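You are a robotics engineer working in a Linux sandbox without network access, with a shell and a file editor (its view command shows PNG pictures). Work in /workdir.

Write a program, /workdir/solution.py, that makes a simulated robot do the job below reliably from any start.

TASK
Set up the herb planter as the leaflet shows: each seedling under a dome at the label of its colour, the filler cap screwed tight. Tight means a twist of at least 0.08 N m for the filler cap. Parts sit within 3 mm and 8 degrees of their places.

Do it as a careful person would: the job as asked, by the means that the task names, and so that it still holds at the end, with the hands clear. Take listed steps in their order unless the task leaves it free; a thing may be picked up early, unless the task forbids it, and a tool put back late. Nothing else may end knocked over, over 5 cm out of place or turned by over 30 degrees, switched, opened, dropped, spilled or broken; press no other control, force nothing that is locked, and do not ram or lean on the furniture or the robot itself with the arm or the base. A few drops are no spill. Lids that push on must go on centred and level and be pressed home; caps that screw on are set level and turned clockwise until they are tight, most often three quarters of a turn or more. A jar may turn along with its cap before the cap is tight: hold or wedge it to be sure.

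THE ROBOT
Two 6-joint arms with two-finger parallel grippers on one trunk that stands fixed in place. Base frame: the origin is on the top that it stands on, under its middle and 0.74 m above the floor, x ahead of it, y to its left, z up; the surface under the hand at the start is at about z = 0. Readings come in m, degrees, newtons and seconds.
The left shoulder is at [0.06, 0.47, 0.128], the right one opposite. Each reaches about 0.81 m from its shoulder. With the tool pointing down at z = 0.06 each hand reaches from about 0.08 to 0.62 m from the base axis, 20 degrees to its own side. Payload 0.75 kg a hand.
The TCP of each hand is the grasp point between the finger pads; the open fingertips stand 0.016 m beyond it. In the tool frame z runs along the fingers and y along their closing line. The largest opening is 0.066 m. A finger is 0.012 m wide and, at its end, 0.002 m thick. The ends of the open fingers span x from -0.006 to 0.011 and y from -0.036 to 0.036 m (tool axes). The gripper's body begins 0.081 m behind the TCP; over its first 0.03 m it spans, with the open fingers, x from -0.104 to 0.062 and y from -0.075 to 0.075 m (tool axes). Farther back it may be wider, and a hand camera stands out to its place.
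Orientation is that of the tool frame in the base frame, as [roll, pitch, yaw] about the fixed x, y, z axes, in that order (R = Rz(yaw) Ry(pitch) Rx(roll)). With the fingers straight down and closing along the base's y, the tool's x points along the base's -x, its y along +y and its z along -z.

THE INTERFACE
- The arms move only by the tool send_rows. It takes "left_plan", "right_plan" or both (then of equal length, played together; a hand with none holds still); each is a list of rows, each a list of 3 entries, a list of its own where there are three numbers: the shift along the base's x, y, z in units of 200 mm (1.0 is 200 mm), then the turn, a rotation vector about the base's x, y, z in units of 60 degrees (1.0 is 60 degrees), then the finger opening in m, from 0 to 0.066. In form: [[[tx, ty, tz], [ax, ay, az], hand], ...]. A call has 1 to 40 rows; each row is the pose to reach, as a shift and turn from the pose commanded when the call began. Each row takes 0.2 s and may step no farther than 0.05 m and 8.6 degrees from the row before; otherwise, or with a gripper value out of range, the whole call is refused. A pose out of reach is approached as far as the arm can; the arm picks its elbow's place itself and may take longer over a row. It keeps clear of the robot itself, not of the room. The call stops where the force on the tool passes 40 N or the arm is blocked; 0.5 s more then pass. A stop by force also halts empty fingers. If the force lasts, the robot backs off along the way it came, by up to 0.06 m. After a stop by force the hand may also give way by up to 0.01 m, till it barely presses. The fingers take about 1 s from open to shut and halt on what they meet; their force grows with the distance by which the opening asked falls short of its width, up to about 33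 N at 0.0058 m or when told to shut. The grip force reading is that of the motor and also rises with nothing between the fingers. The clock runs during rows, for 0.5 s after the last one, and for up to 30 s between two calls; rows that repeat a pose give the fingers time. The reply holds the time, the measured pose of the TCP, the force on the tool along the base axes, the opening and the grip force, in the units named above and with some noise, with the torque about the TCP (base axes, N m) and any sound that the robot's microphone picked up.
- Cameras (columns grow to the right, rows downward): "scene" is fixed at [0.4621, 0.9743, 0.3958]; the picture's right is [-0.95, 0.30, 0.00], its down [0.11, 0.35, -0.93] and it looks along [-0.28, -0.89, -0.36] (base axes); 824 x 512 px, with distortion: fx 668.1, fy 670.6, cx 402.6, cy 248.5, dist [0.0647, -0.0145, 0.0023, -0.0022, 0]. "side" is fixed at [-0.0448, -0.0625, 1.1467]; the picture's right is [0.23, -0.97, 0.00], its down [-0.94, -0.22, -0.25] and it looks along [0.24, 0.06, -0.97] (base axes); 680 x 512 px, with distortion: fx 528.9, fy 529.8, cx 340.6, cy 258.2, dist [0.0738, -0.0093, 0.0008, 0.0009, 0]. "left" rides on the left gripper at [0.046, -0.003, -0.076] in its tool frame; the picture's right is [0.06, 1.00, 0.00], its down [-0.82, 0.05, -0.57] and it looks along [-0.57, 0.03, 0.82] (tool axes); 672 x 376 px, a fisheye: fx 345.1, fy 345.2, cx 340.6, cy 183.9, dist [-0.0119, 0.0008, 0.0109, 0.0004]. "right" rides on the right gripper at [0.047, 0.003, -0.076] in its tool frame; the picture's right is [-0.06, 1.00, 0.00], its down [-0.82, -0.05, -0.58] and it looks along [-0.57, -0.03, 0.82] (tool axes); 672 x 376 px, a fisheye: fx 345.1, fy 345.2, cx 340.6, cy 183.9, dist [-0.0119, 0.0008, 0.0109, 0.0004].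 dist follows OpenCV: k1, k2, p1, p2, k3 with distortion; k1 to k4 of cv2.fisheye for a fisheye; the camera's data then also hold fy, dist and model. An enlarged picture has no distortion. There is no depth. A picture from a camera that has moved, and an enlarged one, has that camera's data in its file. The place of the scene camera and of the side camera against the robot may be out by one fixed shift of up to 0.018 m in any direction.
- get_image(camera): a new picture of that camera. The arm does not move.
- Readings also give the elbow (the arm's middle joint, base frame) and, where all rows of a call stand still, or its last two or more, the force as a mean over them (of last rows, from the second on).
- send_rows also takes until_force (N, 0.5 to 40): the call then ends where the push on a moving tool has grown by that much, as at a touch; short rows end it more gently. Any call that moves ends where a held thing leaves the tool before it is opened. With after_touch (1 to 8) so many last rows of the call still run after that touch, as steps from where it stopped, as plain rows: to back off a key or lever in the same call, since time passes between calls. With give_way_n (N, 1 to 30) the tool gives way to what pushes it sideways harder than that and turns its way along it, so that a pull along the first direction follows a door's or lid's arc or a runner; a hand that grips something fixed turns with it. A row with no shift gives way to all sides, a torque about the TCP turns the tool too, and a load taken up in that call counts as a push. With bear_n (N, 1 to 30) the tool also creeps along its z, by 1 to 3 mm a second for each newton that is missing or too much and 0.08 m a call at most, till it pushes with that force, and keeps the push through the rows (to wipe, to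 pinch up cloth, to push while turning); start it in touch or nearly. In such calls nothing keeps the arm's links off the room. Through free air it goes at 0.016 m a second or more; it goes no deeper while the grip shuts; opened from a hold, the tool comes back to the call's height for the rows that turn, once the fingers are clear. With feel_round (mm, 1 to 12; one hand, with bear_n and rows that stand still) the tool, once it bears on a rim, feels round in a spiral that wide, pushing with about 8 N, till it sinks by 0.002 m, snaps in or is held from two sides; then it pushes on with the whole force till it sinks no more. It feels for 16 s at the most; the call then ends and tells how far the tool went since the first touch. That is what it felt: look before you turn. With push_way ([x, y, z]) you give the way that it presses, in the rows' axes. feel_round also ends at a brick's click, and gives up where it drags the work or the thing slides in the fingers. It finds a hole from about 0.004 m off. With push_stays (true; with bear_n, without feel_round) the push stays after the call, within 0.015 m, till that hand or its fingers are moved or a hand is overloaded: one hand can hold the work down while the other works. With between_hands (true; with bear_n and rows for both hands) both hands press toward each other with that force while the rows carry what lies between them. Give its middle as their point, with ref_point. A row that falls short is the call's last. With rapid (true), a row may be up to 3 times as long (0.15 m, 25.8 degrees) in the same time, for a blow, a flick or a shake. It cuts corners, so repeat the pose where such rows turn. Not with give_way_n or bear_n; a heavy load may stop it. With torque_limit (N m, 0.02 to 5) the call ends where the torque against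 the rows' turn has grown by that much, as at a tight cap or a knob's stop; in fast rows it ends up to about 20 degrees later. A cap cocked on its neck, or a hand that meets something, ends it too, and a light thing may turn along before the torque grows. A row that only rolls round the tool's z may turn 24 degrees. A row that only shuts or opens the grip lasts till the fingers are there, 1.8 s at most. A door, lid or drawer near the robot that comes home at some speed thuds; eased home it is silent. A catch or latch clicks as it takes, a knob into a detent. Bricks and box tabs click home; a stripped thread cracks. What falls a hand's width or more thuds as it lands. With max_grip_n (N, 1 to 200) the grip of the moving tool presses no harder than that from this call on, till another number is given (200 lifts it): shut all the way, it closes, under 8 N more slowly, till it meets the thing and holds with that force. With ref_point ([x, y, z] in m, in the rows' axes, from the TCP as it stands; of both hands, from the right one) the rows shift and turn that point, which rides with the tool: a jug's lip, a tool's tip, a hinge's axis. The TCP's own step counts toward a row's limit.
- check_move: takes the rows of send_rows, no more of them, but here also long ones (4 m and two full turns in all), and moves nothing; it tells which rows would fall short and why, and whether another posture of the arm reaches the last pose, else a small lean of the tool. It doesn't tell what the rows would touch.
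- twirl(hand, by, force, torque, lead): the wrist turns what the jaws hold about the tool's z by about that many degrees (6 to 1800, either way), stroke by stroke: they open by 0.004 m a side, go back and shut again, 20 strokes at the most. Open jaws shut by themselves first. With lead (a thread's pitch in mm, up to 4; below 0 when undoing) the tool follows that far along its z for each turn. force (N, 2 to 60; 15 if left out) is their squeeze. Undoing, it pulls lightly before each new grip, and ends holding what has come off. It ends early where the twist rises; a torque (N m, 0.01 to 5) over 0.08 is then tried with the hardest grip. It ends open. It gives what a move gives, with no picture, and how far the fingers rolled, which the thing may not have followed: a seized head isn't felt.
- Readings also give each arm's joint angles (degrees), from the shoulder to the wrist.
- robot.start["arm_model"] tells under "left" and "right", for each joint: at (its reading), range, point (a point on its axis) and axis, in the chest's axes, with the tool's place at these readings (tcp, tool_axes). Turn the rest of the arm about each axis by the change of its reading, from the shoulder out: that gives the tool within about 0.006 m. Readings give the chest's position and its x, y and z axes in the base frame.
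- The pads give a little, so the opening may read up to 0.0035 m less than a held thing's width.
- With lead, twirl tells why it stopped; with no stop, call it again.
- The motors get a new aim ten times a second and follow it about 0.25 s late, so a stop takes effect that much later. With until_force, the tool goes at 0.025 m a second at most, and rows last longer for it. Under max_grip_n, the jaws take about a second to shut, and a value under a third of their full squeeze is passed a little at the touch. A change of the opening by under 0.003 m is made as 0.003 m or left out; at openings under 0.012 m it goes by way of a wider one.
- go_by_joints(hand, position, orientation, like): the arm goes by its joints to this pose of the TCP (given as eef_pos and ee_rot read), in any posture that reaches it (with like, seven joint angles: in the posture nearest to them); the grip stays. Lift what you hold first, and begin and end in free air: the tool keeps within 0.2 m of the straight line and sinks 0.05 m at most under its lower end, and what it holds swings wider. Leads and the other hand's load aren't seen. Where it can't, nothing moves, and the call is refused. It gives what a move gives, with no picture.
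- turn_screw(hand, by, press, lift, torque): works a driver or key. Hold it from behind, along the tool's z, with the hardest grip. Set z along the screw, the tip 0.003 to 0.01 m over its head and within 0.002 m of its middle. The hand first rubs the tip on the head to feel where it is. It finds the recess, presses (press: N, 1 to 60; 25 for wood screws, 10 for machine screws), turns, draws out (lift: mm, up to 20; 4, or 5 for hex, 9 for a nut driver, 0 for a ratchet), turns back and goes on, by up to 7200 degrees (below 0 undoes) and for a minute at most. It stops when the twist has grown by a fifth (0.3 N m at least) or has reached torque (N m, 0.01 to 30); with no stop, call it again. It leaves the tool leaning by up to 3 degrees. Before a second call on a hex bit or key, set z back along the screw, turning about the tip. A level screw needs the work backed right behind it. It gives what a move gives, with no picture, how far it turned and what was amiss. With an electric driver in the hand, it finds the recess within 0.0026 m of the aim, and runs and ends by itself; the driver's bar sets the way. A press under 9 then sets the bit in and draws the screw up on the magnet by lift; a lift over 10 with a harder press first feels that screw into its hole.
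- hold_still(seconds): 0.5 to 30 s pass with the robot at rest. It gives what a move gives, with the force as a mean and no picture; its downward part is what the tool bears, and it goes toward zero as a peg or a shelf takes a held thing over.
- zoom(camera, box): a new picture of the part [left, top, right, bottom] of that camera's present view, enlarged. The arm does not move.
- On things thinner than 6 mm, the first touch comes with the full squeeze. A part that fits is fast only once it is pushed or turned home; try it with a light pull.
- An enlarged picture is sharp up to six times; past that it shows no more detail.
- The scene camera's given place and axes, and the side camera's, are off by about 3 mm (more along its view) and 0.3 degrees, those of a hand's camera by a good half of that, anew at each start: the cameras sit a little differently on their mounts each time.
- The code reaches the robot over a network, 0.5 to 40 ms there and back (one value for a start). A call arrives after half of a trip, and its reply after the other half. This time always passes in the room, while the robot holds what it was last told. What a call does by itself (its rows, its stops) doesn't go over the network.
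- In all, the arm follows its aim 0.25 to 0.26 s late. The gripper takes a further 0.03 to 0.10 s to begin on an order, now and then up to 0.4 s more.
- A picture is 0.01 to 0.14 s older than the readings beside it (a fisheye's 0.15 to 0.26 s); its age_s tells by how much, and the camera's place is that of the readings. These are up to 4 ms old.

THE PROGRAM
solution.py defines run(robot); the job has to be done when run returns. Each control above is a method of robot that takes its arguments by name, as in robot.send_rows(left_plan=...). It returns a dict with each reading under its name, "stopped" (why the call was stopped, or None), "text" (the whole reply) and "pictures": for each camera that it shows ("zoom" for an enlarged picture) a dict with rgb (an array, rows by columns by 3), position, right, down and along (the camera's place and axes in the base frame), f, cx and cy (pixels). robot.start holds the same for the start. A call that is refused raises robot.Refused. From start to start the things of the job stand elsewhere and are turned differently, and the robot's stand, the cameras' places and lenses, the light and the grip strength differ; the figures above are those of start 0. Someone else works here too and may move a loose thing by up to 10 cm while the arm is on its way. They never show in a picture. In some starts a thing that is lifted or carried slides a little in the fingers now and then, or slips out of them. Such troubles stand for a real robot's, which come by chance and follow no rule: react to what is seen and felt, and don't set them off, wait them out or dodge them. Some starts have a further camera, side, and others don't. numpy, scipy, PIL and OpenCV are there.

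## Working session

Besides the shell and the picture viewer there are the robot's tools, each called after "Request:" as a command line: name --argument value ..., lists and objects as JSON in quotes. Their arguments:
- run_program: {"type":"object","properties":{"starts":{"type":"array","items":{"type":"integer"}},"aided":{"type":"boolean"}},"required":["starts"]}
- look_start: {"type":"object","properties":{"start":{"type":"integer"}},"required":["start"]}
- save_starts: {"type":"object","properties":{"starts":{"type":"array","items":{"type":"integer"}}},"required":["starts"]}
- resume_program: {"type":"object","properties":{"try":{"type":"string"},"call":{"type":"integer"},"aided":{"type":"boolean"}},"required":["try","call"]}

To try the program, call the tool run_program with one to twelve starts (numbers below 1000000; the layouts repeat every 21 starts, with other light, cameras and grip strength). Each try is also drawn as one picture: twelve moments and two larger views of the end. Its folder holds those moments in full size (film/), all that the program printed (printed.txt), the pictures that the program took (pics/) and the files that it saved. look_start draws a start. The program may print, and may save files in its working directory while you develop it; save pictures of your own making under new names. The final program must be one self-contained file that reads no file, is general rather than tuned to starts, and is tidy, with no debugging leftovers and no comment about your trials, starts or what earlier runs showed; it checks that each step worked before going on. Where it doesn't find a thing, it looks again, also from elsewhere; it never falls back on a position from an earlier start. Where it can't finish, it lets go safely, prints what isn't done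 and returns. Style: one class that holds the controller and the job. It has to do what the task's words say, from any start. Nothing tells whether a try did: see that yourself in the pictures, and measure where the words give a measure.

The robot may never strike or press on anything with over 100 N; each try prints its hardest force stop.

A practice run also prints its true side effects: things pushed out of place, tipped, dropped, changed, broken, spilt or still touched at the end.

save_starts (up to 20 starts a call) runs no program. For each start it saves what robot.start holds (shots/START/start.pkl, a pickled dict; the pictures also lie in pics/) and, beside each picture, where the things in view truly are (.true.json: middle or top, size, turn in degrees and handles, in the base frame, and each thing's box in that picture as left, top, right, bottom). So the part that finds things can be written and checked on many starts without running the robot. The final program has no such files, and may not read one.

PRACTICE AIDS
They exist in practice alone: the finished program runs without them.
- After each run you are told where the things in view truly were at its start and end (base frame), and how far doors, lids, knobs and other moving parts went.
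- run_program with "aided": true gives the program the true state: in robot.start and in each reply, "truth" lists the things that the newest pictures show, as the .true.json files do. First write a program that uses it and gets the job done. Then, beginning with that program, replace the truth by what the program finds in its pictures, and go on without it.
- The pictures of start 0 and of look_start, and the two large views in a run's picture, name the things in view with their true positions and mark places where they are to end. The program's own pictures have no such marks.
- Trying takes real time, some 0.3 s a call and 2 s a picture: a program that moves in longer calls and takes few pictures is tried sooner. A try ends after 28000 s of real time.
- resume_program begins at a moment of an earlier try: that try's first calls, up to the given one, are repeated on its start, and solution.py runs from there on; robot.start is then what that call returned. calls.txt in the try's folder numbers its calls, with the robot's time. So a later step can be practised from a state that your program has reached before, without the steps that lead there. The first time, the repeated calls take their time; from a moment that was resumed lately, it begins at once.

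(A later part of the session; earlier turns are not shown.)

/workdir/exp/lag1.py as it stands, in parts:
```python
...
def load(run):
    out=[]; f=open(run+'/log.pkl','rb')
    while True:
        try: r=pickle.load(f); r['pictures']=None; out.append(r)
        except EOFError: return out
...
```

```bash
cd /workdir; grep -n -i "tank\|sleeve\|PLAN\|TROUBLE\|lower\|DONE" runs/008_start9/dev.txt | cut -c1-220 | head -90; cat runs/008_start9/printed.txt | cut -c1-3000 | tail -20
```

```text
6:   6    27    20     tank    True sh 1.00 len 139 shown 0.63 chi  0.6 d [ 0.09 -0.18  0.01] [ 0.13  0.48 -0.03] err [-2.80  0.49  0.00] tilt 0.0/0 yaw 1.0
10:   8    31    24     tank    True sh 0.97 len 143 shown 0.75 chi  2.3 d [ 0.50 -0.68 -0.49] [-0.40  0.05 -0.23] err [-5.31 -4.24  0.00] tilt 0.0/0 yaw -1.2
14:  10    36    30     tank    True sh 0.93 len  61 shown 0.56 chi  2.2 d [-0.89  0.27 -0.57] [ 0.09 -0.21 -0.07] err [-4.05 -3.56 -0.01] tilt 0.0/0 yaw -1.2
17:  12    42    36     tank    True sh 0.99 len  81 shown 0.54 chi  3.0 d [-1.53 -1.03 -0.68] [-0.12  0.09  0.14] err [-3.95 -3.90 -0.02] tilt 0.0/0 yaw -1.0
54:  27    98    94     tank    True sh 1.00 len 157 shown 0.74 chi  0.8 d [ 0.32  0.20  0.48] [ 0.03  0.45 -0.07] err [-0.45 -1.98 -0.03] tilt 0.0/0 yaw -0.8
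61:  29   101    98     tank    True sh 0.89 len 124 shown 0.72 chi  3.0 d [ 0.12 -0.76 -1.18] [-0.31  0.30 -0.20] err [ 1.53 -1.74 -0.03] tilt 0.1/0 yaw -0.6
67:  31   107   103     tank    True sh 1.00 len  76 shown 0.43 chi  0.1 d [ 0.10  0.14 -0.01] [-0.03  0.00 -0.00] err [ 1.66 -1.35 -0.05] tilt 0.1/0 yaw -0.6
72:  33   112   108     tank    True sh 0.98 len  94 shown 0.55 chi  1.4 d [ 0.55 -0.05 -0.54] [-0.29  0.18 -0.03] err [ 1.54 -1.08 -0.05] tilt 0.1/0 yaw -0.6
82:  37   124   119     tank    True sh 1.00 len  37 shown 0.32 chi  2.6 d [ 0.03 -0.61 -0.02] [-0.14 -0.42 -0.20] err [ 1.35 -1.18 -0.04] tilt 0.1/0 yaw -0.6
89:  39   129   125     tank    True sh 0.96 len  47 shown 0.33 chi  1.4 d [-0.79 -0.23 -0.88] [ 0.08  0.01  0.14] err [ 1.50 -1.18 -0.04] tilt 0.1/0 yaw -0.6
107:  45   149   140   = tank    table   [242.53 -73.07  -0.04] yaw 78.4 err [ 1.50 -1.08 -0.04] tilt 0.1/0 yaw -0.6
124:  45   149   140 PLAN float right lean -7.5000 cost 0.4 None
129:  47   152   143     tank    True sh 1.00 len  19 shown 0.10 chi  0.5 d [-0.22  0.25 -0.12] [ 0.01 -0.07 -0.05] err [ 1.47 -1.08 -0.05] tilt 0.0/0 yaw -0.6
151:  60   179   169     tank    True sh 1.00 len  44 shown 0.25 chi  1.1 d [-0.30  0.29  0.34] [-0.09  0.01  0.10] err [ 1.56 -1.08 -0.03] tilt 0.1/0 yaw -0.6
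162:  66   186   178     tank    True sh 1.00 len  28 shown 0.13 chi  0.6 d [-0.28  0.14  0.05] [-0.04  0.03  0.09] err [ 1.68 -1.20 -0.03] tilt 0.1/0 yaw -0.6
166:  66   186   178 doubt tank float 0.33
170:  69   190   182 lower float 0.0250 0.0236
172:  70   192   183 lower float 0.0030 0.0038
174:  71   193   185 lower float -0.0010 0.0041
181:  76   200   192     tank    True sh 1.00 len  74 shown 0.35 chi  0.7 d [ 0.32  0.16  0.04] [-0.04 -0.04  0.03] err [ 1.62 -1.39 -0.02] tilt 0.1/0 yaw -0.6
186:  76   200   192 DONE float [-1.15 -0.95  2.89] [{'name': 'level float', 'centre': [0.229, 0.054, 0.053], 'size': [0.024, 0.024, 0.089], 'yaw': 55.0, 'tilt': 0, 'foot_top_z': [0.008, 0.097]}]
188:  76   200   192 PLAN deck right lean 0.0000 cost 0.2 None
193:  78   206   198     tank    True sh 1.00 len  33 shown 0.13 chi  1.2 d [ 0.00 -0.23 -0.33] [ 0.10  0.07 -0.05] err [ 1.65 -1.49 -0.05] tilt 0.1/0 yaw -0.6
200:  80   208   201     tank    True sh 1.00 len  16 shown 0.06 chi  0.1 d [ 0.00 -0.06 -0.10] [ 0.04  0.06 -0.04] err [ 1.65 -1.50 -0.06] tilt 0.1/0 yaw -0.6
222:  97   236   234 doubt tank deck 0.50
226: 100   241   238 lower deck 0.0180 0.0180
228: 101   242   240 lower deck 0.0030 0.0150
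230: 102   244   242 TROUBLE deck the deck does not go home
235: 102   244   242   = tank    table   [242.73 -73.46  -0.07] yaw 78.4 err [ 1.71 -1.49 -0.07] tilt 0.1/0 yaw -0.6
246: 102   244   242   = float   tank    [ 122.83   38.06    6.91] yaw -0.3 err [ 0.49 -0.94 -1.56] tilt 0.7/0
102 TROUBLE deck the deck does not go home
calls 102 real 242
```

```bash
cd /workdir; sed -n 105,123p runs/008_start9/dev.txt | cut -c1-200; sed -n 186,246p runs/008_start9/dev.txt | cut -c1-220; ls runs/008_start9/v | tail -8
```

```text
  45   149   140   = leaflet table   [ 554.99 -113.22    0.00] yaw -90.3 
  45   149   140   = deck    table   [ 422.94 -159.63    0.01] yaw -91.0 err [ 0.91 -1.60  3.21] tilt 0.1/0 yaw -0.0
  45   149   140   = tank    table   [242.53 -73.07  -0.04] yaw 78.4 err [ 1.50 -1.08 -0.04] tilt 0.1/0 yaw -0.6
  45   149   140   = hood    table   [ 442.25  281.66    0.02] yaw 89.7 err [ 2.75 -1.50  0.02] tilt 0.0/0 yaw -0.3
  45   149   140   = tray    table   [332.28 224.33  -0.04] yaw 82.3 err [ 2.28 -0.67 -0.04] tilt 0.0/0 yaw -0.7
  45   149   140   = purple  table   [ 342.30  298.50    4.05] yaw 0.0 err [ 2.30 -1.50 -0.45] tilt 0.0/0
  45   149   140   = yellow  table   [ 332.37  224.14    3.74] yaw 0.0 err [ 2.37 -0.86 -0.76] tilt 0.0/0
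  45   149   140   = cup 1   table   [ 193.69  222.80    0.01] yaw 0.0 err [ 1.69 -0.20  0.01] tilt 0.0/0
  45   149   140   = cup 2   table   [ 273.94  400.91    0.01] yaw -0.0 err [ 2.94 -0.09  0.01] tilt 0.0/0
  45   149   140   = cup 3   table   [  82.58  320.22    0.01] yaw -0.0 err [ 1.59  0.22  0.01] tilt 0.0/0
  45   149   140   = green   table   [ 476.87   82.66    0.62] yaw 0.0 err [ 1.86 -1.33  0.12] tilt 0.0/0
  45   149   140   = stand   table   [ 459.07 -474.64    0.01] yaw 20.0 
  45   149   140   = cap     table   [ 413.04 -367.78   -0.01] yaw 0.0 err [ 0.04 -0.78 -0.01] tilt 0.0/0
  45   149   140   = float   table   [ 362.33 -440.10    0.01] yaw 0.0 err [ 0.32 -1.08 -0.49] tilt 0.0/0
  45   149   140   = post    stand   [ 0.05  0.01  4.03] yaw 90.1 err [ 0.58 -1.36  0.04] tilt 0.4/0 yaw 0.1
  45   149   140   = dome 1  table   [ 292.63 -346.45   -0.01] yaw 0.0 err [ 0.62 -1.45 -0.51] tilt 0.0/0
  45   149   140   = dome 2  table   [ 244.64 -491.66    0.00] yaw 0.0 err [-0.36 -0.66 -0.50] tilt 0.0/0
  45   149   140   = dome 3  table   [ 108.39 -305.33   -0.01] yaw 0.0 err [ 0.39 -0.32 -0.51] tilt 0.0/0
  45   149   140 STATE survey 45
  76   200   192 DONE float [-1.15 -0.95  2.89] [{'name': 'level float', 'centre': [0.229, 0.054, 0.053], 'size': [0.024, 0.024, 0.089], 'yaw': 55.0, 'tilt': 0, 'foot_top_z': [0.008, 0.097]}]
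  76   200   192 STATE float 76
  76   200   192 PLAN deck right lean 0.0000 cost 0.2 None
  77   206   196 travel right miss [ 0.22 -0.07 -0.38  0.31 -0.22  0.22] lag [-0.59  0.45  0.87  1.35 -1.65 -0.61]
  78   206   198 look right  tcp [ 466.58 -168.17   78.51]
  78   206   198     deck    True sh 0.98 len 357 shown 0.52 chi  1.2 d [-0.19  0.22 -0.26] [-0.10  0.06 -0.03] err [ 1.05 -2.04  3.13] tilt 0.0/0 yaw -0.1
  78   206   198     deck    True sh 0.98 len 357 shown 0.52 chi  0.2 d [ 0.00  0.01 -0.05] [-0.06  0.02 -0.01] err [ 1.07 -2.05  3.13] tilt 0.0/0 yaw -0.1
  78   206   198     tank    True sh 1.00 len  33 shown 0.13 chi  1.2 d [ 0.00 -0.23 -0.33] [ 0.10  0.07 -0.05] err [ 1.65 -1.49 -0.05] tilt 0.1/0 yaw -0.6
  78   206   198     stand   True sh 0.92 len  22 shown 0.41 chi  0.6 d [ 0.13 -0.06 -0.10] [-0.01 -0.25 -0.14] 
  78   206   198     cap     True sh 1.00 len  32 shown 1.00 chi  0.9 d [-0.30 -0.21  0.07] [ 0.25 -0.07 -0.01] err [-0.46 -1.20  0.02] tilt 0.0/0
  79   208   200 steer right free miss [ 1.49  1.71 -0.06] rot [ 0.15 -0.22 -0.30] z 46.9 lag [-0.32  1.09 -0.26  1.64 -0.94 -0.82]
  80   208   201 look right  tcp [ 465.36 -166.08   46.99]
  80   208   201     deck    True sh 0.98 len 326 shown 0.46 chi  1.4 d [-0.37  0.11 -0.02] [-0.01  0.01 -0.04] err [ 0.95 -2.06  3.16] tilt 0.0/0 yaw -0.1
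  80   208   201     deck    True sh 0.98 len 326 shown 0.46 chi  0.4 d [-0.11 -0.02 -0.00] [-0.02 -0.02 -0.03] err [ 0.94 -2.06  3.16] tilt 0.1/0 yaw -0.1
  80   208   201     tank    True sh 1.00 len  16 shown 0.06 chi  0.1 d [ 0.00 -0.06 -0.10] [ 0.04  0.06 -0.04] err [ 1.65 -1.50 -0.06] tilt 0.1/0 yaw -0.6
  80   208   201     cap     True sh 1.00 len  17 shown 0.50 chi  0.8 d [-0.13 -0.07  0.34] [ 0.00 -0.01 -0.00] err [-0.49 -1.26  0.04] tilt 0.0/0
  81   210   202 steer right free miss [ 4.23  3.33  5.70] rot [-0.75  0.71 -0.11] z 38.9 lag [-0.34  1.02 -0.49  1.45 -0.95 -0.99]
  82   211   203 steer right touch miss [ 3.92  2.72  3.80] rot [-0.75  0.71 -0.11] z 34.9 lag [-0.38  0.99 -0.71  1.74 -1.22 -1.19]
  83   213   205 grip right 0.0000 width 25.5
  84   215   207 steer right free miss [ 0.20 -0.35  2.35] rot [ 0.21 -0.12  0.26] z 75.9 lag [-0.40 -1.85 -0.54  1.65 -0.68 -0.97]
  86   226   219 travel right miss [ 1.21 -0.03  0.01 -2.94 -0.83  1.80] lag [ 0.81  0.99  0.28 -1.47 -1.18  0.98]
  87   227   220 steer right free miss [ 5.40 -0.14 -4.27] rot [ 2.30  0.56  0.17] z 140.0 lag [ 0.60 -1.24  0.14 -1.55 -1.20  0.84]
  88   228   221 steer right free miss [ 5.35 -1.98  0.44] rot [ 1.71  0.17  0.17] z 140.0 lag [ 0.63  0.90 -0.51 -1.50 -1.20  0.96]
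  89   229   223 steer right free miss [ 3.55 -2.95 -1.06] rot [ 1.02  0.46 -0.32] z 140.0 lag [ 0.55 -1.34 -0.25 -1.44 -1.09  0.79]
  90   230   224 steer right free miss [-1.25  0.28 -1.87] rot [ 0.69  0.08  0.70] z 140.0 lag [ 0.49 -1.30  0.59 -1.66 -1.15  0.95]
  91   230   225 look right  tcp [201.79 -60.22 141.85]
  91   230   226     cup 1   True sh 0.70 len  16 shown 0.27 chi  0.8 d [-0.58  0.03 -0.07] [-0.30 -0.02  0.04] err [ 2.25 -0.53  0.00] tilt 0.0/0
  91   230   226     deck    True sh 0.74 len 167 shown 0.30 chi  1.1 d [ 0.62 -0.27  0.15] [ 0.01  0.05 -0.14] err [ 1.42 -0.83  3.61] tilt 0.7/1 yaw -0.1
  92   232   227 steer right free miss [-0.92  1.68  2.12] rot [ 0.01 -0.17 -0.06] z 129.8 lag [ 0.74  0.94  0.13 -1.53 -0.94  0.90]
  93   233   228 steer right free miss [-0.71  0.96  0.72] rot [ 0.10 -0.37 -0.06] z 125.8 lag [ 0.89  0.78  0.23 -1.60 -1.26  1.01]
  94   234   230 steer right free miss [-0.42 -0.63  0.07] rot [ 0.01  0.23  0.12] z 125.8 lag [ 0.94 -1.29  0.20 -1.57 -1.01  1.18]
  95   235   231 steer right free miss [ 0.17 -1.92 -1.06] rot [ 0.01  0.43  0.12] z 125.8 lag [ 0.86 -1.30 -0.29 -1.63 -0.93  1.25]
  96   236   232 steer right free miss [-0.52 -0.32 -0.53] rot [ 0.01  0.32 -0.18] z 125.8 lag [ 0.57 -1.15  0.09 -1.69 -0.65  1.16]
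  97   236   234 look right  tcp [200.73 -60.24 126.35]
  97   236   234     cup 1   True sh 0.84 len  24 shown 0.38 chi  0.5 d [ 0.05 -0.04 -0.19] [-0.29 -0.01 -0.00] err [ 2.25 -0.52  0.00] tilt 0.0/0
  97   236   234     deck    True sh 0.78 len 173 shown 0.30 chi  2.1 d [ 0.20 -0.26 -0.13] [-0.03  0.04 -0.04] err [ 1.26 -1.24  3.59] tilt 0.4/0 yaw 0.2
  97   236   234 doubt tank deck 0.50
  98   238   236 steer right free miss [-0.34 -0.04 -3.06] rot [-0.22  0.04  1.12] z 122.9 lag [ 0.80  0.95  0.44 -1.47 -1.46  1.21]
  99   239   237 steer right free miss [ 9.40 -3.35 -1.54] rot [ 2.90  0.41 -0.85] z 120.4 lag [ 0.60  1.02  0.59 -1.39 -1.65  1.15]
 100   241   238 steer right touch miss [ 0.44  0.07 -0.21] rot [ 0.20  0.31 -0.22] z 112.9 lag [ 0.64  1.25  0.29 -1.71 -1.29  1.06]
 100   241   238 lower deck 0.0180 0.0180
 101   242   240 steer right touch miss [  0.34  -2.32 -12.12] rot [ 0.00  1.82  0.24] z 97.9 lag [ 0.76  2.49  0.78 -1.72 -1.50  1.11]
 101   242   240 lower deck 0.0030 0.0150
 102   244   242 steer right free miss [ 0.31 -0.94 -0.74] rot [-0.08 -0.09 -0.16] z 139.9 lag [ 0.63 -1.47  0.11 -1.37 -0.96  0.85]
 102   244   242 TROUBLE deck the deck does not go home
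 102   244   242 left offsets [ 0.63 -0.08 -0.14 -2.64  0.09  2.61] base [ 2.90  1.35  1.19] mount [ 0.26  0.70  1.69]
 102   244   242 right offsets [-0.40 -0.57  0.07  0.55 -1.15  0.24] base [-3.33 -1.28  0.32] mount [-0.10 -0.91  2.34]
 102   244   242   = leaflet table   [ 554.99 -113.22    0.00] yaw -90.3 
 102   244   242   = deck    right   [  4.43 -44.07  31.25] yaw -179.9 err [ 1.29 -0.77  2.94] tilt 0.1/4 yaw 0.2
 102   244   242   = tank    table   [242.73 -73.46  -0.07] yaw 78.4 err [ 1.71 -1.49 -0.07] tilt 0.1/0 yaw -0.6
 102   244   242   = hood    table   [ 442.85  281.37    0.04] yaw 89.7 err [ 3.35 -1.78  0.04] tilt 0.0/0 yaw -0.3
 102   244   242   = tray    table   [332.87 223.97  -0.04] yaw 82.3 err [ 2.87 -1.03 -0.04] tilt 0.0/0 yaw -0.7
 102   244   242   = purple  table   [ 342.92  298.16    4.04] yaw 0.0 err [ 2.93 -1.84 -0.46] tilt 0.0/0
 102   244   242   = yellow  table   [ 332.99  223.77    3.68] yaw 0.0 err [ 2.99 -1.23 -0.82] tilt 0.0/0
 102   244   242   = cup 1   table   [ 194.26  222.47    0.00] yaw 0.0 err [ 2.26 -0.52  0.00] tilt 0.0/0
 102   244   242   = cup 2   table   [ 274.59  400.61    0.01] yaw -0.0 err [ 3.59 -0.39  0.01] tilt 0.0/0
 102   244   242   = cup 3   table   [  83.15  319.98    0.01] yaw -0.0 err [ 2.16 -0.02  0.01] tilt 0.0/0
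 102   244   242   = green   table   [ 477.40   82.26    0.22] yaw 0.0 err [ 2.37 -1.73 -0.28] tilt 0.1/0
 102   244   242   = stand   table   [ 458.42 -475.01    0.03] yaw 19.8 
 102   244   242   = cap     table   [ 412.55 -368.26    0.05] yaw 0.0 err [-0.45 -1.26  0.05] tilt 0.0/0
 102   244   242   = float   tank    [ 122.83   38.06    6.91] yaw -0.3 err [ 0.49 -0.94 -1.56] tilt 0.7/0
0049.jpg
0060.jpg
0066.jpg
0076.jpg
0078.jpg
0080.jpg
0091.jpg
0097.jpg
```

View /workdir/runs/008_start9/film.png

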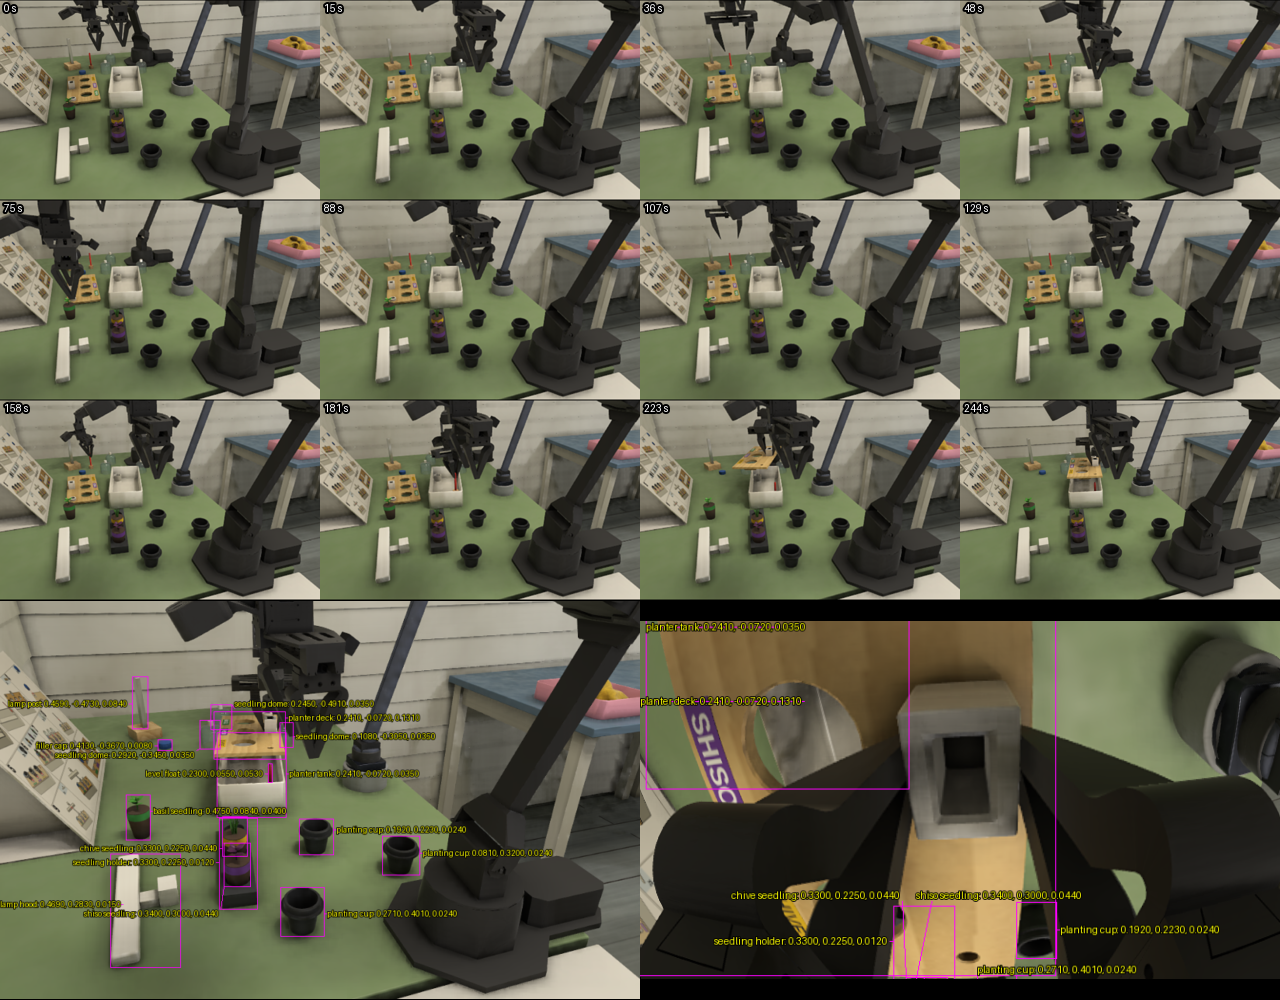

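```bash
cd /workdir; cat exp/lag1.py; python3 - <<'E'
import pickle,numpy as np
for k in range(20):
    s=pickle.load(open(f'shots/{k}/start.pkl','rb'))
    print(k,s['left_eef_pos'],s['left_ee_rot'],s['right_eef_pos'],s['right_ee_rot'])
E
```

```text
import sys,pickle,glob
exec(''.join(open(f).read() for f in sorted(glob.glob('/workdir/src/[a-d]_*.py'))))
from scipy.optimize import least_squares
np.set_printoptions(precision=2,suppress=True,linewidth=200,floatmode='fixed',sign=' ')
def load(run):
    out=[]; f=open(run+'/log.pkl','rb')
    while True:
        try: r=pickle.load(f); r['pictures']=None; out.append(r)
        except EOFError: return out
def series(L,h):
    S=frame([.06,.47*SIDE[h],.128]); T=inv(S)@read_frame(L[0],h); q=inverse(T); rows=[]; way=np.zeros(6); held=0
    for r in L[1:]:
        if r['control']=='twirl': break
        if r['control']!='send_rows' or h+'_plan' not in r['args']: continue
        P=r['args'][h+'_plan']; path=np.array([frame(T[:3,3]+np.array(a)*.2,rot(np.array(b)*60*DEG)@T[:3,:3]) for a,b,c in P]); T0=T; T=path[-1]
        q1=inverse(inv(S)@read_frame(r,h)); rows.append(dict(n=r['n'],T=T,T0=T0,path=path,q=q1,q0=q,grip=P[-1][2],qj=np.radians(r[h+'_joint angles'])[[0,1,3,4,5,6]])); q=q1
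    return rows
if __name__=='__main__':
  for run in sys.argv[1:]:
    L=load(run)
    for h in HANDS:
        R=series(L,h); T=np.array([r['T'] for r in R]); q=np.array([r['q'] for r in R]); dq=q-np.array([r['q0'] for r in R]); lev=np.array([leverage(a) for a in q])
        free=np.array([r['grip']>.06 for r in R])
        def lags(x):
            T2=T.copy(); T2[:,:3,3]+=x[:3]*MM; T2[:,:3,:3]=T[:,:3,:3]@rot(x[3:6]*DEG); return (inverse(T2)-q)/DEG
        def last_dir(r):
            c=inverse(np.concatenate([r['T0'][None],r['path']])); d=np.zeros(6)
            for j in range(6):
                k=np.flatnonzero(np.abs(c[:,j]-c[-1,j])>(1.5 if j!=1 else 3)*DEG)
                if len(k): d[j]=np.sign(c[-1,j]-c[k[-1],j])
            return d
        s=np.array([last_dir(r) for r in R]); ok=(s!=0)&free[:,None]
        def res(x): return ((lags(x)-s*(x[6:12]+x[18:24]*np.abs(lev))-x[12:18]*lev)*ok).ravel()
        o=least_squares(lambda x:np.r_[res(x),x[12:]*.02],np.zeros(24),loss='soft_l1',f_scale=.15); x=o.x; e=res(x).reshape(-1,6)
        print(run,h,'offset',x[:6],'start rpy',L[0][h+'_ee_rot'],'\n  fric',x[6:12],'fric/lev',x[18:24],'sag/lev',x[12:18],'rms',np.sqrt((e**2).sum(0)/ok.sum(0)),ok.sum(0))
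0 [0.3348, 0.4328, 0.313] [179.9, -0.5, 180.0] [0.3956, -0.4695, 0.2042] [-179.9, -0.7, -179.9]
1 [0.3321, 0.4133, 0.2751] [180.0, -0.4, -180.0] [0.396, -0.47, 0.2044] [-179.8, -0.6, -179.8]
2 [0.3368, 0.4709, 0.2547] [179.9, -0.4, 179.9] [0.3964, -0.4694, 0.25] [-179.9, -0.5, 179.9]
3 [0.3179, 0.1574, 0.2253] [179.5, -0.5, 179.9] [0.3466, -0.0729, 0.2238] [-179.3, -0.5, -180.0]
4 [0.3445, 0.2382, 0.2535] [179.6, -0.4, 180.0] [0.3963, -0.4696, 0.2493] [-179.9, -0.5, 180.0]
5 [0.2591, 0.3895, 0.3401] [179.8, -0.4, 180.0] [0.396, -0.4699, 0.2048] [-179.9, -0.6, 180.0]
6 [0.3123, 0.375, 0.2482] [179.8, -0.3, 179.9] [0.3959, -0.4695, 0.2443] [-179.9, -0.6, -179.8]
7 [0.3375, 0.1076, 0.2255] [179.4, -0.4, 179.9] [0.3665, -0.2023, 0.2267] [-179.7, -0.4, -179.9]
8 [0.2792, 0.2182, 0.3167] [179.6, -0.3, 179.9] [0.3921, -0.6185, 0.2052] [179.3, -1.8, 180.0]
9 [0.3008, 0.188, 0.2964] [179.5, -0.4, 179.9] [0.3506, -0.0513, 0.2235] [-179.4, -0.5, 180.0]
10 [0.3472, 0.0699, 0.2241] [179.5, -0.4, 179.8] [0.3627, -0.2083, 0.2256] [-179.7, -0.4, -179.9]
11 [0.375, 0.3372, 0.2807] [179.7, -0.5, 179.9] [0.2895, -0.0115, 0.2235] [-179.3, -0.4, -179.9]
12 [0.3328, 0.1227, 0.2666] [179.3, -0.5, 179.9] [0.2901, -0.2039, 0.2911] [-179.7, -0.3, -180.0]
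13 [0.3049, 0.1802, 0.2758] [179.5, -0.5, 180.0] [0.2833, -0.0637, 0.2769] [-179.3, -0.2, 180.0]
14 [0.3273, 0.1352, 0.2249] [179.4, -0.4, 179.9] [0.3172, -0.157, 0.225] [-179.5, -0.5, 180.0]
15 [0.3068, 0.3729, 0.2583] [179.8, -0.4, 180.0] [0.3961, -0.4693, 0.2047] [179.9, -0.5, -179.8]
16 [0.3332, 0.1212, 0.2246] [179.4, -0.5, 179.8] [0.3187, -0.1546, 0.2694] [-179.5, -0.2, -180.0]
17 [0.2859, 0.2101, 0.2817] [179.5, -0.4, 179.9] [0.2901, 0.001, 0.2238] [-179.4, -0.3, 180.0]
18 [0.3207, 0.1509, 0.2524] [179.4, -0.5, 179.9] [0.3369, -0.11, 0.2261] [-179.6, -0.4, -179.8]
19 [0.35, 0.2302, 0.2556] [179.6, -0.5, -180.0] [0.2797, -0.0771, 0.2745] [-179.4, -0.3, 180.0]
```

```bash
cd /workdir; sed -n '/STATE cap/,$p' runs/008_start0/dev.txt | cut -c1-220 | grep -v "steer\|travel" | head -150
```

```text
 173   417   433 STATE cap 173
 173   417   433 PLAN cup 1 left lean 0.0000 cost 0.1 None
 176   428   440 look left  tcp [ 183.58  310.02   89.28]
 176   428   441     cup 1   True sh 1.00 len 199 shown 0.96 chi  2.3 d [ 0.79 -0.60 -0.02] [-0.21 -0.13 -0.00] err [ 3.53  2.42 -0.02] tilt 0.0/0
 176   428   441     deck    True sh 0.94 len  82 shown 0.17 chi  1.0 d [ 0.05  0.25  0.28] [-0.09 -0.19 -0.09] err [ 4.57  2.51  3.03] tilt 0.1/0 yaw 0.8
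 176   428   441     tank    True sh 1.00 len  35 shown 0.14 chi  1.9 d [-0.22 -0.01 -0.16] [ 0.10 -0.15 -0.14] err [ 6.06  3.07 -0.02] tilt 0.0/0 yaw 0.8
 176   428   441     tray    True sh 1.00 len  81 shown 0.44 chi  2.9 d [ 0.41 -0.21 -0.21] [ 0.12 -0.11 -0.15] err [ 2.74  3.20 -0.00] tilt 0.1/0 yaw 0.5
 176   428   441     green   True sh 0.73 len  24 shown 0.35 chi  1.9 d [-0.17 -0.34 -0.00] [ 0.06 -0.20 -0.01] err [ 3.65  3.53 -0.47] tilt 0.0/0
 176   428   441     cup 1   True sh 1.00 len 199 shown 0.96 chi  0.4 d [ 0.16 -0.18 -0.07] [-0.14 -0.08  0.00] err [ 3.68  2.25  0.03] tilt 0.1/0
 176   428   441     cup 2   True sh 0.92 len  96 shown 0.50 chi  1.4 d [ 0.29 -0.02  0.23] [ 0.22 -0.02 -0.01] err [ 2.80  2.32  0.04] tilt 0.0/0
 176   428   441     cup 3   True sh 0.89 len  53 shown 0.28 chi  0.4 d [ 0.06 -0.03  0.01] [ 0.06  0.19  0.00] err [ 3.55  1.35  0.01] tilt 0.0/0
 176   428   441     yellow  True sh 0.70 len  16 shown 0.22 chi  0.2 d [-0.23  0.31  0.80] [ 0.03  0.03  0.00] err [ 1.94  3.50 -0.27] tilt 0.0/0
 176   428   441     cap     True sh 0.82 len  12 shown 0.30 chi  1.4 d [ 0.16  0.20  0.57] [ 0.21  0.32  0.00] err [ 3.96  2.63 -0.06] tilt 0.6/0
 178   430   444 look left  tcp [ 182.97  311.96   71.16]
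 178   430   444     cup 1   True sh 0.96 len 183 shown 0.95 chi  1.0 d [-0.14  0.08  0.25] [-0.08 -0.04  0.00] err [ 3.62  2.29  0.02] tilt 0.1/0
 178   430   444     deck    True sh 1.00 len  48 shown 0.08 chi  1.8 d [-0.06  0.28  0.79] [-0.04 -0.24 -0.22] err [ 4.59  2.48  3.12] tilt 0.1/0 yaw 0.8
 178   430   444     tank    True sh 0.97 len  33 shown 0.13 chi  0.6 d [-0.09 -0.01 -0.08] [ 0.07 -0.08 -0.08] err [ 6.11  3.10 -0.04] tilt 0.0/0 yaw 0.7
 178   430   444     tray    True sh 1.00 len  59 shown 0.30 chi  0.6 d [ 0.20 -0.03 -0.14] [ 0.10 -0.04 -0.02] err [ 2.77  3.24 -0.05] tilt 0.1/0 yaw 0.5
 178   430   445     green   True sh 0.69 len  24 shown 0.35 chi  0.9 d [-0.01 -0.17  0.15] [ 0.02 -0.26 -0.00] err [ 3.63  3.51 -0.48] tilt 0.1/0
 178   430   445     cup 1   True sh 0.97 len 184 shown 0.95 chi  0.4 d [-0.02 -0.04  0.15] [-0.07 -0.04  0.00] err [ 3.65  2.24  0.05] tilt 0.1/0
 178   430   445     cup 2   True sh 0.92 len 109 shown 0.52 chi  0.5 d [-0.09  0.19  0.04] [ 0.21  0.18  0.00] err [ 2.82  2.33  0.05] tilt 0.0/0
 178   430   445     cup 3   True sh 0.92 len  69 shown 0.32 chi  0.1 d [-0.07 -0.02  0.07] [ 0.01  0.13  0.00] err [ 3.59  1.33  0.01] tilt 0.0/0
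 181   435   448 grip left 0.0000 width 51.6
 188   447   462 look left  tcp [ 220.23  157.86  147.21]
 188   447   462     deck    True sh 0.97 len 170 shown 0.35 chi  2.9 d [ 0.28  0.50  0.41] [ 0.02  0.02 -0.16] err [ 4.62  2.45  3.12] tilt 0.1/0 yaw 0.8
 188   447   462     hood    True sh 0.98 len  41 shown 0.21 chi  1.1 d [-0.45 -0.02 -0.33] [-0.14  0.09 -0.03] err [ 2.96  4.22 -0.03] tilt 0.1/0 yaw 0.2
 188   447   462     tray    True sh 0.92 len  14 shown 0.10 chi  0.7 d [ 0.33  0.21  0.05] [-0.00  0.07 -0.03] err [ 2.75  3.26 -0.05] tilt 0.1/0 yaw 0.6
 188   447   462     cap     True sh 0.96 len  61 shown 1.00 chi  0.4 d [-0.10  0.07 -0.27] [ 0.23 -0.06 -0.00] err [ 3.97  2.64 -0.12] tilt 0.5/0
 188   447   462     dome 3  True sh 0.90 len  22 shown 0.48 chi  1.1 d [-0.49  0.07 -0.40] [-0.01 -0.13 -0.03] err [ 7.71  3.14 -0.47] tilt 0.1/0
 188   447   462     cup 1   True sh 0.90 len 144 shown 0.84 chi 125.9 d [ 0.25 -0.21 -6.83] [ 0.08 -0.51 -0.01] err [ 4.76  2.71 -0.18] tilt 0.3/0
 191   450   468 look left  tcp [ 218.76  157.61  123.36]
 191   450   468     deck    True sh 0.98 len 178 shown 0.34 chi  2.1 d [ 0.29  0.13 -0.12] [ 0.00  0.09 -0.09] err [ 4.66  2.43  3.15] tilt 0.1/0 yaw 0.8
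 191   450   469     hood    True sh 0.95 len  32 shown 0.16 chi  0.9 d [-0.28  0.17 -0.22] [-0.18  0.19 -0.00] err [ 2.94  4.27 -0.04] tilt 0.1/0 yaw 0.2
 191   450   469     tray    True sh 0.74 len  15 shown 0.11 chi  1.5 d [ 0.40  0.32 -0.02] [-0.01  0.03 -0.06] err [ 2.72  3.30 -0.05] tilt 0.1/0 yaw 0.6
 191   450   469     cap     True sh 0.96 len  56 shown 0.78 chi  0.6 d [ 0.02  0.00 -0.27] [-0.43 -0.50 -0.00] err [ 3.96  2.66 -0.14] tilt 0.7/0
 191   450   469     cup 1   True sh 0.91 len 146 shown 0.84 chi  1.0 d [-0.01 -0.14 -0.31] [-0.01  0.12 -0.00] err [ 4.32  2.37  0.11] tilt 0.1/0
 191   450   469 doubt deck cup 1 0.31
 194   454   472 lower cup 1 0.0030 0.0029
 195   456   473 lower cup 1 -0.0010 0.0004
 196   457   476 lower cup 1 -0.0040 -0.0010
 198   459   479 grip left 0.0660 width 65.8
 200   462   480 grip left 0.0660 width 65.8
 201   462   482 look left  tcp [ 218.84  156.77  133.88]
 201   462   483     cup 1   True sh 1.00 len 196 shown 0.96 chi  3.7 d [ 1.09 -1.19  0.97] [-0.05 -0.33  0.00] err [ 4.89  2.67  0.23] tilt 0.1/0
 201   462   483     deck    True sh 0.98 len 230 shown 0.44 chi  2.2 d [ 0.03  0.14  0.09] [-0.05  0.15 -0.08] err [ 4.70  2.38  3.15] tilt 0.1/0 yaw 0.8
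 201   462   483     hood    True sh 0.95 len  35 shown 0.18 chi  1.2 d [-0.38  0.23 -0.14] [-0.22  0.16 -0.07] err [ 2.97  4.27 -0.03] tilt 0.1/0 yaw 0.2
 201   462   483     tray    True sh 0.74 len  13 shown 0.10 chi  0.9 d [ 0.42  0.19  0.09] [-0.01  0.04 -0.04] err [ 2.73  3.29 -0.05] tilt 0.1/0 yaw 0.6
 201   462   483     cup 1   True sh 1.00 len 196 shown 0.96 chi  0.3 d [ 0.18 -0.19 -0.07] [-0.19 -0.20  0.00] err [ 4.88  2.59  0.15] tilt 0.1/0
 201   462   483     cap     True sh 0.96 len  57 shown 0.87 chi  0.3 d [-0.08  0.19 -0.17] [-0.09  0.02 -0.00] err [ 4.00  2.64 -0.14] tilt 0.7/0
 201   462   483     dome 3  True sh 0.85 len  13 shown 0.30 chi  0.9 d [-0.37  0.05 -0.48] [-0.00 -0.12 -0.02] err [ 7.68  3.10 -0.48] tilt 0.1/0
 201   462   483 DONE cup 1 [ 1.30  0.54  0.25] [{'name': 'planting cup', 'centre': [0.071, 0.277, 0.024], 'size': [0.058, 0.058, 0.048], 'yaw': -131.0, 'tilt': 0, 'foot_top_z': [0.0, 0.048]}, {'name': 'planting cup', 'c
 201   462   483 STATE cup 1 201
 201   462   484 PLAN cup 2 left lean 0.0000 cost 0.2 None
 203   471   490 look left  tcp [ 221.49  411.45   88.11]
 203   471   490     cup 2   True sh 0.97 len 193 shown 0.96 chi  1.1 d [-0.27 -0.33 -0.10] [-0.07 -0.05 -0.00] err [ 2.72  2.23  0.07] tilt 0.0/0
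 203   471   491     hood    True sh 0.94 len 114 shown 0.66 chi  1.7 d [ 0.21  0.48 -0.39] [-0.30  0.04 -0.03] err [ 3.02  4.23 -0.02] tilt 0.1/0 yaw 0.2
 203   471   491     tray    True sh 1.00 len 107 shown 0.47 chi  1.0 d [-0.01  0.26 -0.01] [-0.10  0.12 -0.03] err [ 2.71  3.26 -0.07] tilt 0.1/0 yaw 0.6
 203   471   491     green   True sh 0.74 len  26 shown 0.38 chi  0.4 d [-0.14 -0.20  0.01] [-0.11 -0.11 -0.01] err [ 3.66  3.47 -0.50] tilt 0.1/0
 203   471   491     cup 2   True sh 0.97 len 193 shown 0.96 chi  0.1 d [ 0.03 -0.09 -0.02] [-0.06 -0.05  0.00] err [ 2.75  2.21  0.06] tilt 0.0/0
 203   471   491     yellow  True sh 0.85 len  39 shown 0.42 chi  0.3 d [-0.08 -0.06  0.04] [ 0.05 -0.15  0.00] err [ 1.93  3.40 -0.41] tilt 0.0/0
 205   473   494 look left  tcp [ 222.26  412.36   69.11]
 205   473   494     cup 2   True sh 0.97 len 180 shown 0.95 chi  1.0 d [ 0.22 -0.28  0.24] [-0.19 -0.07  0.00] err [ 2.75  2.19  0.08] tilt 0.0/0
 205   473   494     hood    True sh 0.92 len  98 shown 0.54 chi  4.5 d [ 0.14  0.39 -0.86] [-0.84  0.00 -0.02] err [ 3.03  4.21  0.02] tilt 0.1/0 yaw 0.2
 205   473   495     tray    True sh 0.99 len 111 shown 0.47 chi  0.5 d [ 0.01  0.17 -0.04] [-0.06 -0.02  0.02] err [ 2.69  3.25 -0.08] tilt 0.1/0 yaw 0.6
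 205   473   495     green   True sh 0.77 len  27 shown 0.37 chi  0.8 d [-0.18 -0.30  0.07] [-0.14 -0.10 -0.01] err [ 3.63  3.44 -0.49] tilt 0.1/0
 205   473   495     cup 2   True sh 0.97 len 180 shown 0.95 chi  0.4 d [ 0.00 -0.15  0.07] [-0.16 -0.03 -0.00] err [ 2.74  2.18  0.09] tilt 0.0/0
 205   473   495     yellow  True sh 0.80 len  39 shown 0.41 chi  0.3 d [ 0.04 -0.08  0.17] [ 0.04 -0.22 -0.00] err [ 1.92  3.37 -0.40] tilt 0.0/0
 208   478   498 grip left 0.0000 width 55.1
 208   478   498 TROUBLE cup 2 the cup 2 is not in the grip
 209   480   499 grip left 0.0660 width 66.1
 210   482   501 PLAN cup 2 left lean 0.0000 cost 0.2 None
 212   483   504 look left  tcp [ 222.38  412.41   84.81]
 212   483   504     cup 2   True sh 0.97 len 195 shown 0.95 chi 15.5 d [-0.35 -0.77 -0.03] [-0.04 -0.08 -0.01] err [ 2.70  3.11  0.11] tilt 0.0/0
 212   483   504     hood    True sh 0.91 len 102 shown 0.60 chi  3.7 d [-0.28  0.43 -0.81] [-0.67  0.03  0.08] err [ 3.07  4.24  0.02] tilt 0.2/0 yaw 0.2
 212   483   504     tray    True sh 1.00 len 107 shown 0.47 chi  0.6 d [ 0.00  0.22  0.03] [-0.10  0.03 -0.04] err [ 2.69  3.23 -0.08] tilt 0.1/0 yaw 0.6
 212   483   504     green   True sh 0.73 len  26 shown 0.38 chi  0.7 d [-0.11 -0.07 -0.06] [-0.20 -0.09 -0.00] err [ 3.64  3.45 -0.53] tilt 0.1/0
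 212   483   504     cup 2   True sh 0.97 len 195 shown 0.95 chi  7.8 d [-0.14 -0.54  0.02] [-0.04 -0.06  0.00] err [ 2.67  3.06  0.12] tilt 0.0/0
 212   483   505     yellow  True sh 0.80 len  37 shown 0.42 chi  1.5 d [-0.00  0.37  0.10] [-0.03 -0.10  0.01] err [ 2.01  3.51 -0.46] tilt 0.0/0
 214   485   508 look left  tcp [ 222.22  412.41   69.78]
 214   485   508     cup 2   True sh 0.98 len 183 shown 0.95 chi  7.1 d [ 0.08 -0.59 -0.08] [ 0.04 -0.17  0.01] err [ 2.63  3.03  0.13] tilt 0.0/0
 214   485   509     hood    True sh 0.90 len  95 shown 0.54 chi  4.7 d [ 0.06  0.42 -0.96] [-0.79  0.07 -0.06] err [ 3.04  4.27  0.03] tilt 0.2/0 yaw 0.2
 214   485   509     tray    True sh 1.00 len 112 shown 0.47 chi  0.8 d [-0.01  0.18 -0.01] [-0.09  0.04 -0.16] err [ 2.63  3.24 -0.08] tilt 0.1/0 yaw 0.6
 214   485   509     green   True sh 0.78 len  29 shown 0.38 chi  0.7 d [ 0.05  0.01 -0.05] [-0.20 -0.14  0.00] err [ 3.62  3.48 -0.58] tilt 0.1/0
 214   485   509     cup 2   True sh 0.98 len 183 shown 0.95 chi  3.2 d [ 0.05 -0.31 -0.05] [ 0.05 -0.14  0.00] err [ 2.58  3.01  0.14] tilt 0.0/0
 214   485   509     yellow  True sh 0.84 len  40 shown 0.40 chi  1.1 d [ 0.12  0.30  0.11] [ 0.02 -0.12  0.00] err [ 1.99  3.60 -0.47] tilt 0.0/0
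 217   490   512 grip left 0.0000 width 48.1
 225   509   531 look left  tcp [ 212.75   73.38  150.80]
 225   509   531     deck    True sh 0.96 len 151 shown 0.27 chi  3.8 d [ 0.36  0.50 -0.04] [-0.36 -0.03 -0.09] err [ 4.77  2.27  3.10] tilt 0.1/0 yaw 0.8
 225   509   532     hood    True sh 0.92 len  16 shown 0.10 chi  0.4 d [-0.02  0.20  0.12] [-0.09  0.01 -0.02] err [ 2.99  4.29  0.02] tilt 0.2/0 yaw 0.2
 225   509   532     cup 1   True sh 1.00 len  44 shown 0.20 chi  0.8 d [-0.23 -0.29  0.06] [-0.12  0.16  0.01] err [ 4.85  2.53  0.10] tilt 0.1/0
 225   509   532     cap     True sh 0.96 len  35 shown 0.64 chi  1.0 d [-0.31 -0.11  0.13] [-0.27  0.02  0.01] err [ 3.95  2.58 -0.11] tilt 0.7/0
 225   509   532     dome 3  True sh 1.00 len  15 shown 0.25 chi  0.8 d [-0.32  0.06 -0.35] [ 0.02 -0.10 -0.02] err [ 7.69  3.07 -0.50] tilt 0.1/0
 225   509   532     cup 2   True sh 0.94 len 156 shown 0.82 chi  0.8 d [ 0.53 -0.61 -0.07] [-0.26 -0.01  0.00] err [ 5.66  1.95 -0.37] tilt 0.4/0
 230   515   541 look left  tcp [ 213.37   74.04  117.50]
 230   515   541     deck    True sh 0.98 len 139 shown 0.23 chi  2.1 d [ 0.29  0.39  0.33] [-0.20 -0.03 -0.03] err [ 4.80  2.25  3.12] tilt 0.1/0 yaw 0.8
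 230   515   541     cup 1   True sh 0.94 len  60 shown 0.23 chi  1.2 d [-0.42 -0.30  0.27] [-0.16  0.33  0.01] err [ 4.85  2.56  0.14] tilt 0.1/0
 230   515   541     cap     True sh 0.77 len  20 shown 0.39 chi  1.1 d [-0.17  0.09  0.26] [-0.03 -0.10  0.00] err [ 3.97  2.59 -0.06] tilt 0.8/0
 230   515   541     float   True sh 0.93 len  14 shown 0.16 chi  2.3 d [ 0.36 -0.29  1.21] [ 0.21  0.38 -0.01] err [ 7.20  2.67 -1.19] tilt 0.3/0
 230   515   541     dome 3  True sh 1.00 len  15 shown 0.22 chi  0.5 d [-0.11  0.11 -0.23] [ 0.02 -0.13 -0.01] err [ 7.72  3.08 -0.51] tilt 0.1/0
 230   515   542     cup 2   True sh 0.98 len 164 shown 0.83 chi  1.5 d [-0.02  0.14  0.13] [-0.12 -0.14 -0.00] err [ 5.51  1.91  0.07] tilt 0.2/0
 230   515   542 doubt deck cup 2 0.30
 233   519   545 lower cup 2 0.0030 0.0050
 234   521   547 TROUBLE cup 2 the cup 2 does not go home
 234   521   547 left offsets [ 0.37  0.04 -0.36  0.60  0.30 -0.99] base [ 2.05  0.33  1.00] mount [ 1.27 -1.36  0.71]
 234   521   547 right offsets [ 0.15  0.28 -0.05  1.26 -3.53 -0.43] base [-1.17  0.17  1.32] mount [ 0.38 -1.01 -2.31]
 234   521   547   = leaflet table   [ 498.72   40.58    0.00] yaw -88.9 
 234   521   547   = deck    tank    [ 0.77 -0.23 63.95] yaw 0.0 err [ 4.85  2.28  3.13] tilt 0.1/0 yaw 0.8
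 234   521   547   = tank    table   [224.07  76.03  -0.02] yaw -93.2 err [ 6.08  3.03 -0.02] tilt 0.0/0 yaw 0.8
 234   521   547   = sleeve  tank    [124.01  38.97  -0.00] yaw -0.0 
 234   521   547   = hood    table   [455.44 377.96  -0.05] yaw -90.8 err [ 2.98  4.32  0.03] tilt 0.2/0 yaw 0.2
 234   521   547   = purple  table   [ 328.81  539.70    0.85] yaw 0.0 err [ 0.81  3.71  0.35] tilt 0.0/0
 234   521   547   = tray    table   [312.62 377.28  -0.08] yaw 90.6 
 234   521   547   = green   table   [ 313.64  302.44    3.93] yaw -0.0 err [ 3.63  3.51 -0.57] tilt 0.1/0
 234   521   547   = cup 1   deck    [-83.81 -11.56 -21.77] yaw -0.0 err [ 4.89  2.57  0.12] tilt 0.1/0
 234   521   547   = cup 2   left    [ 2.29 -0.46 57.19] yaw 164.9 err [ 5.83  1.91 -0.05] tilt 0.4/0
 234   521   547   = cup 3   table   [ 74.51 278.07  -0.02] yaw -0.0 err [ 3.51  1.07 -0.02] tilt 0.0/0
 234   521   547   = yellow  table   [ 311.99  453.64    4.02] yaw 0.0 err [ 1.98  3.63 -0.48] tilt 0.0/0
 234   521   547   = cap     deck    [-125.84   41.08   17.16] yaw -0.1 err [ 4.01  2.63 -0.05] tilt 0.8/0
 234   521   547   = stand   table   [ 299.47 -373.49    0.01] yaw 54.3 err [ 10.47   2.51   0.01] tilt 0.0/0 yaw 0.3
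 234   521   547   = float   tank    [ 123.08   39.11    7.39] yaw 0.1 err [ 7.20  2.67 -1.16] tilt 0.3/0
 234   521   547   = dome 1  table   [ 178.35 -134.04    0.04] yaw -0.0 err [ 7.37  1.96 -0.46] tilt 0.0/0
 234   521   547   = post    stand   [ 0.00  0.00  4.00] yaw 0.0 err [ 10.47   2.50   0.01] tilt 0.0/0 yaw 0.3
 234   521   547   = dome 2  table   [  59.45 -319.63    0.03] yaw 0.0 err [ 8.45  0.38 -0.47] tilt 0.0/0
 234   521   547   = dome 3  table   [ 282.75 -154.92   -0.01] yaw -0.0 err [ 7.72  3.08 -0.51] tilt 0.1/0
```

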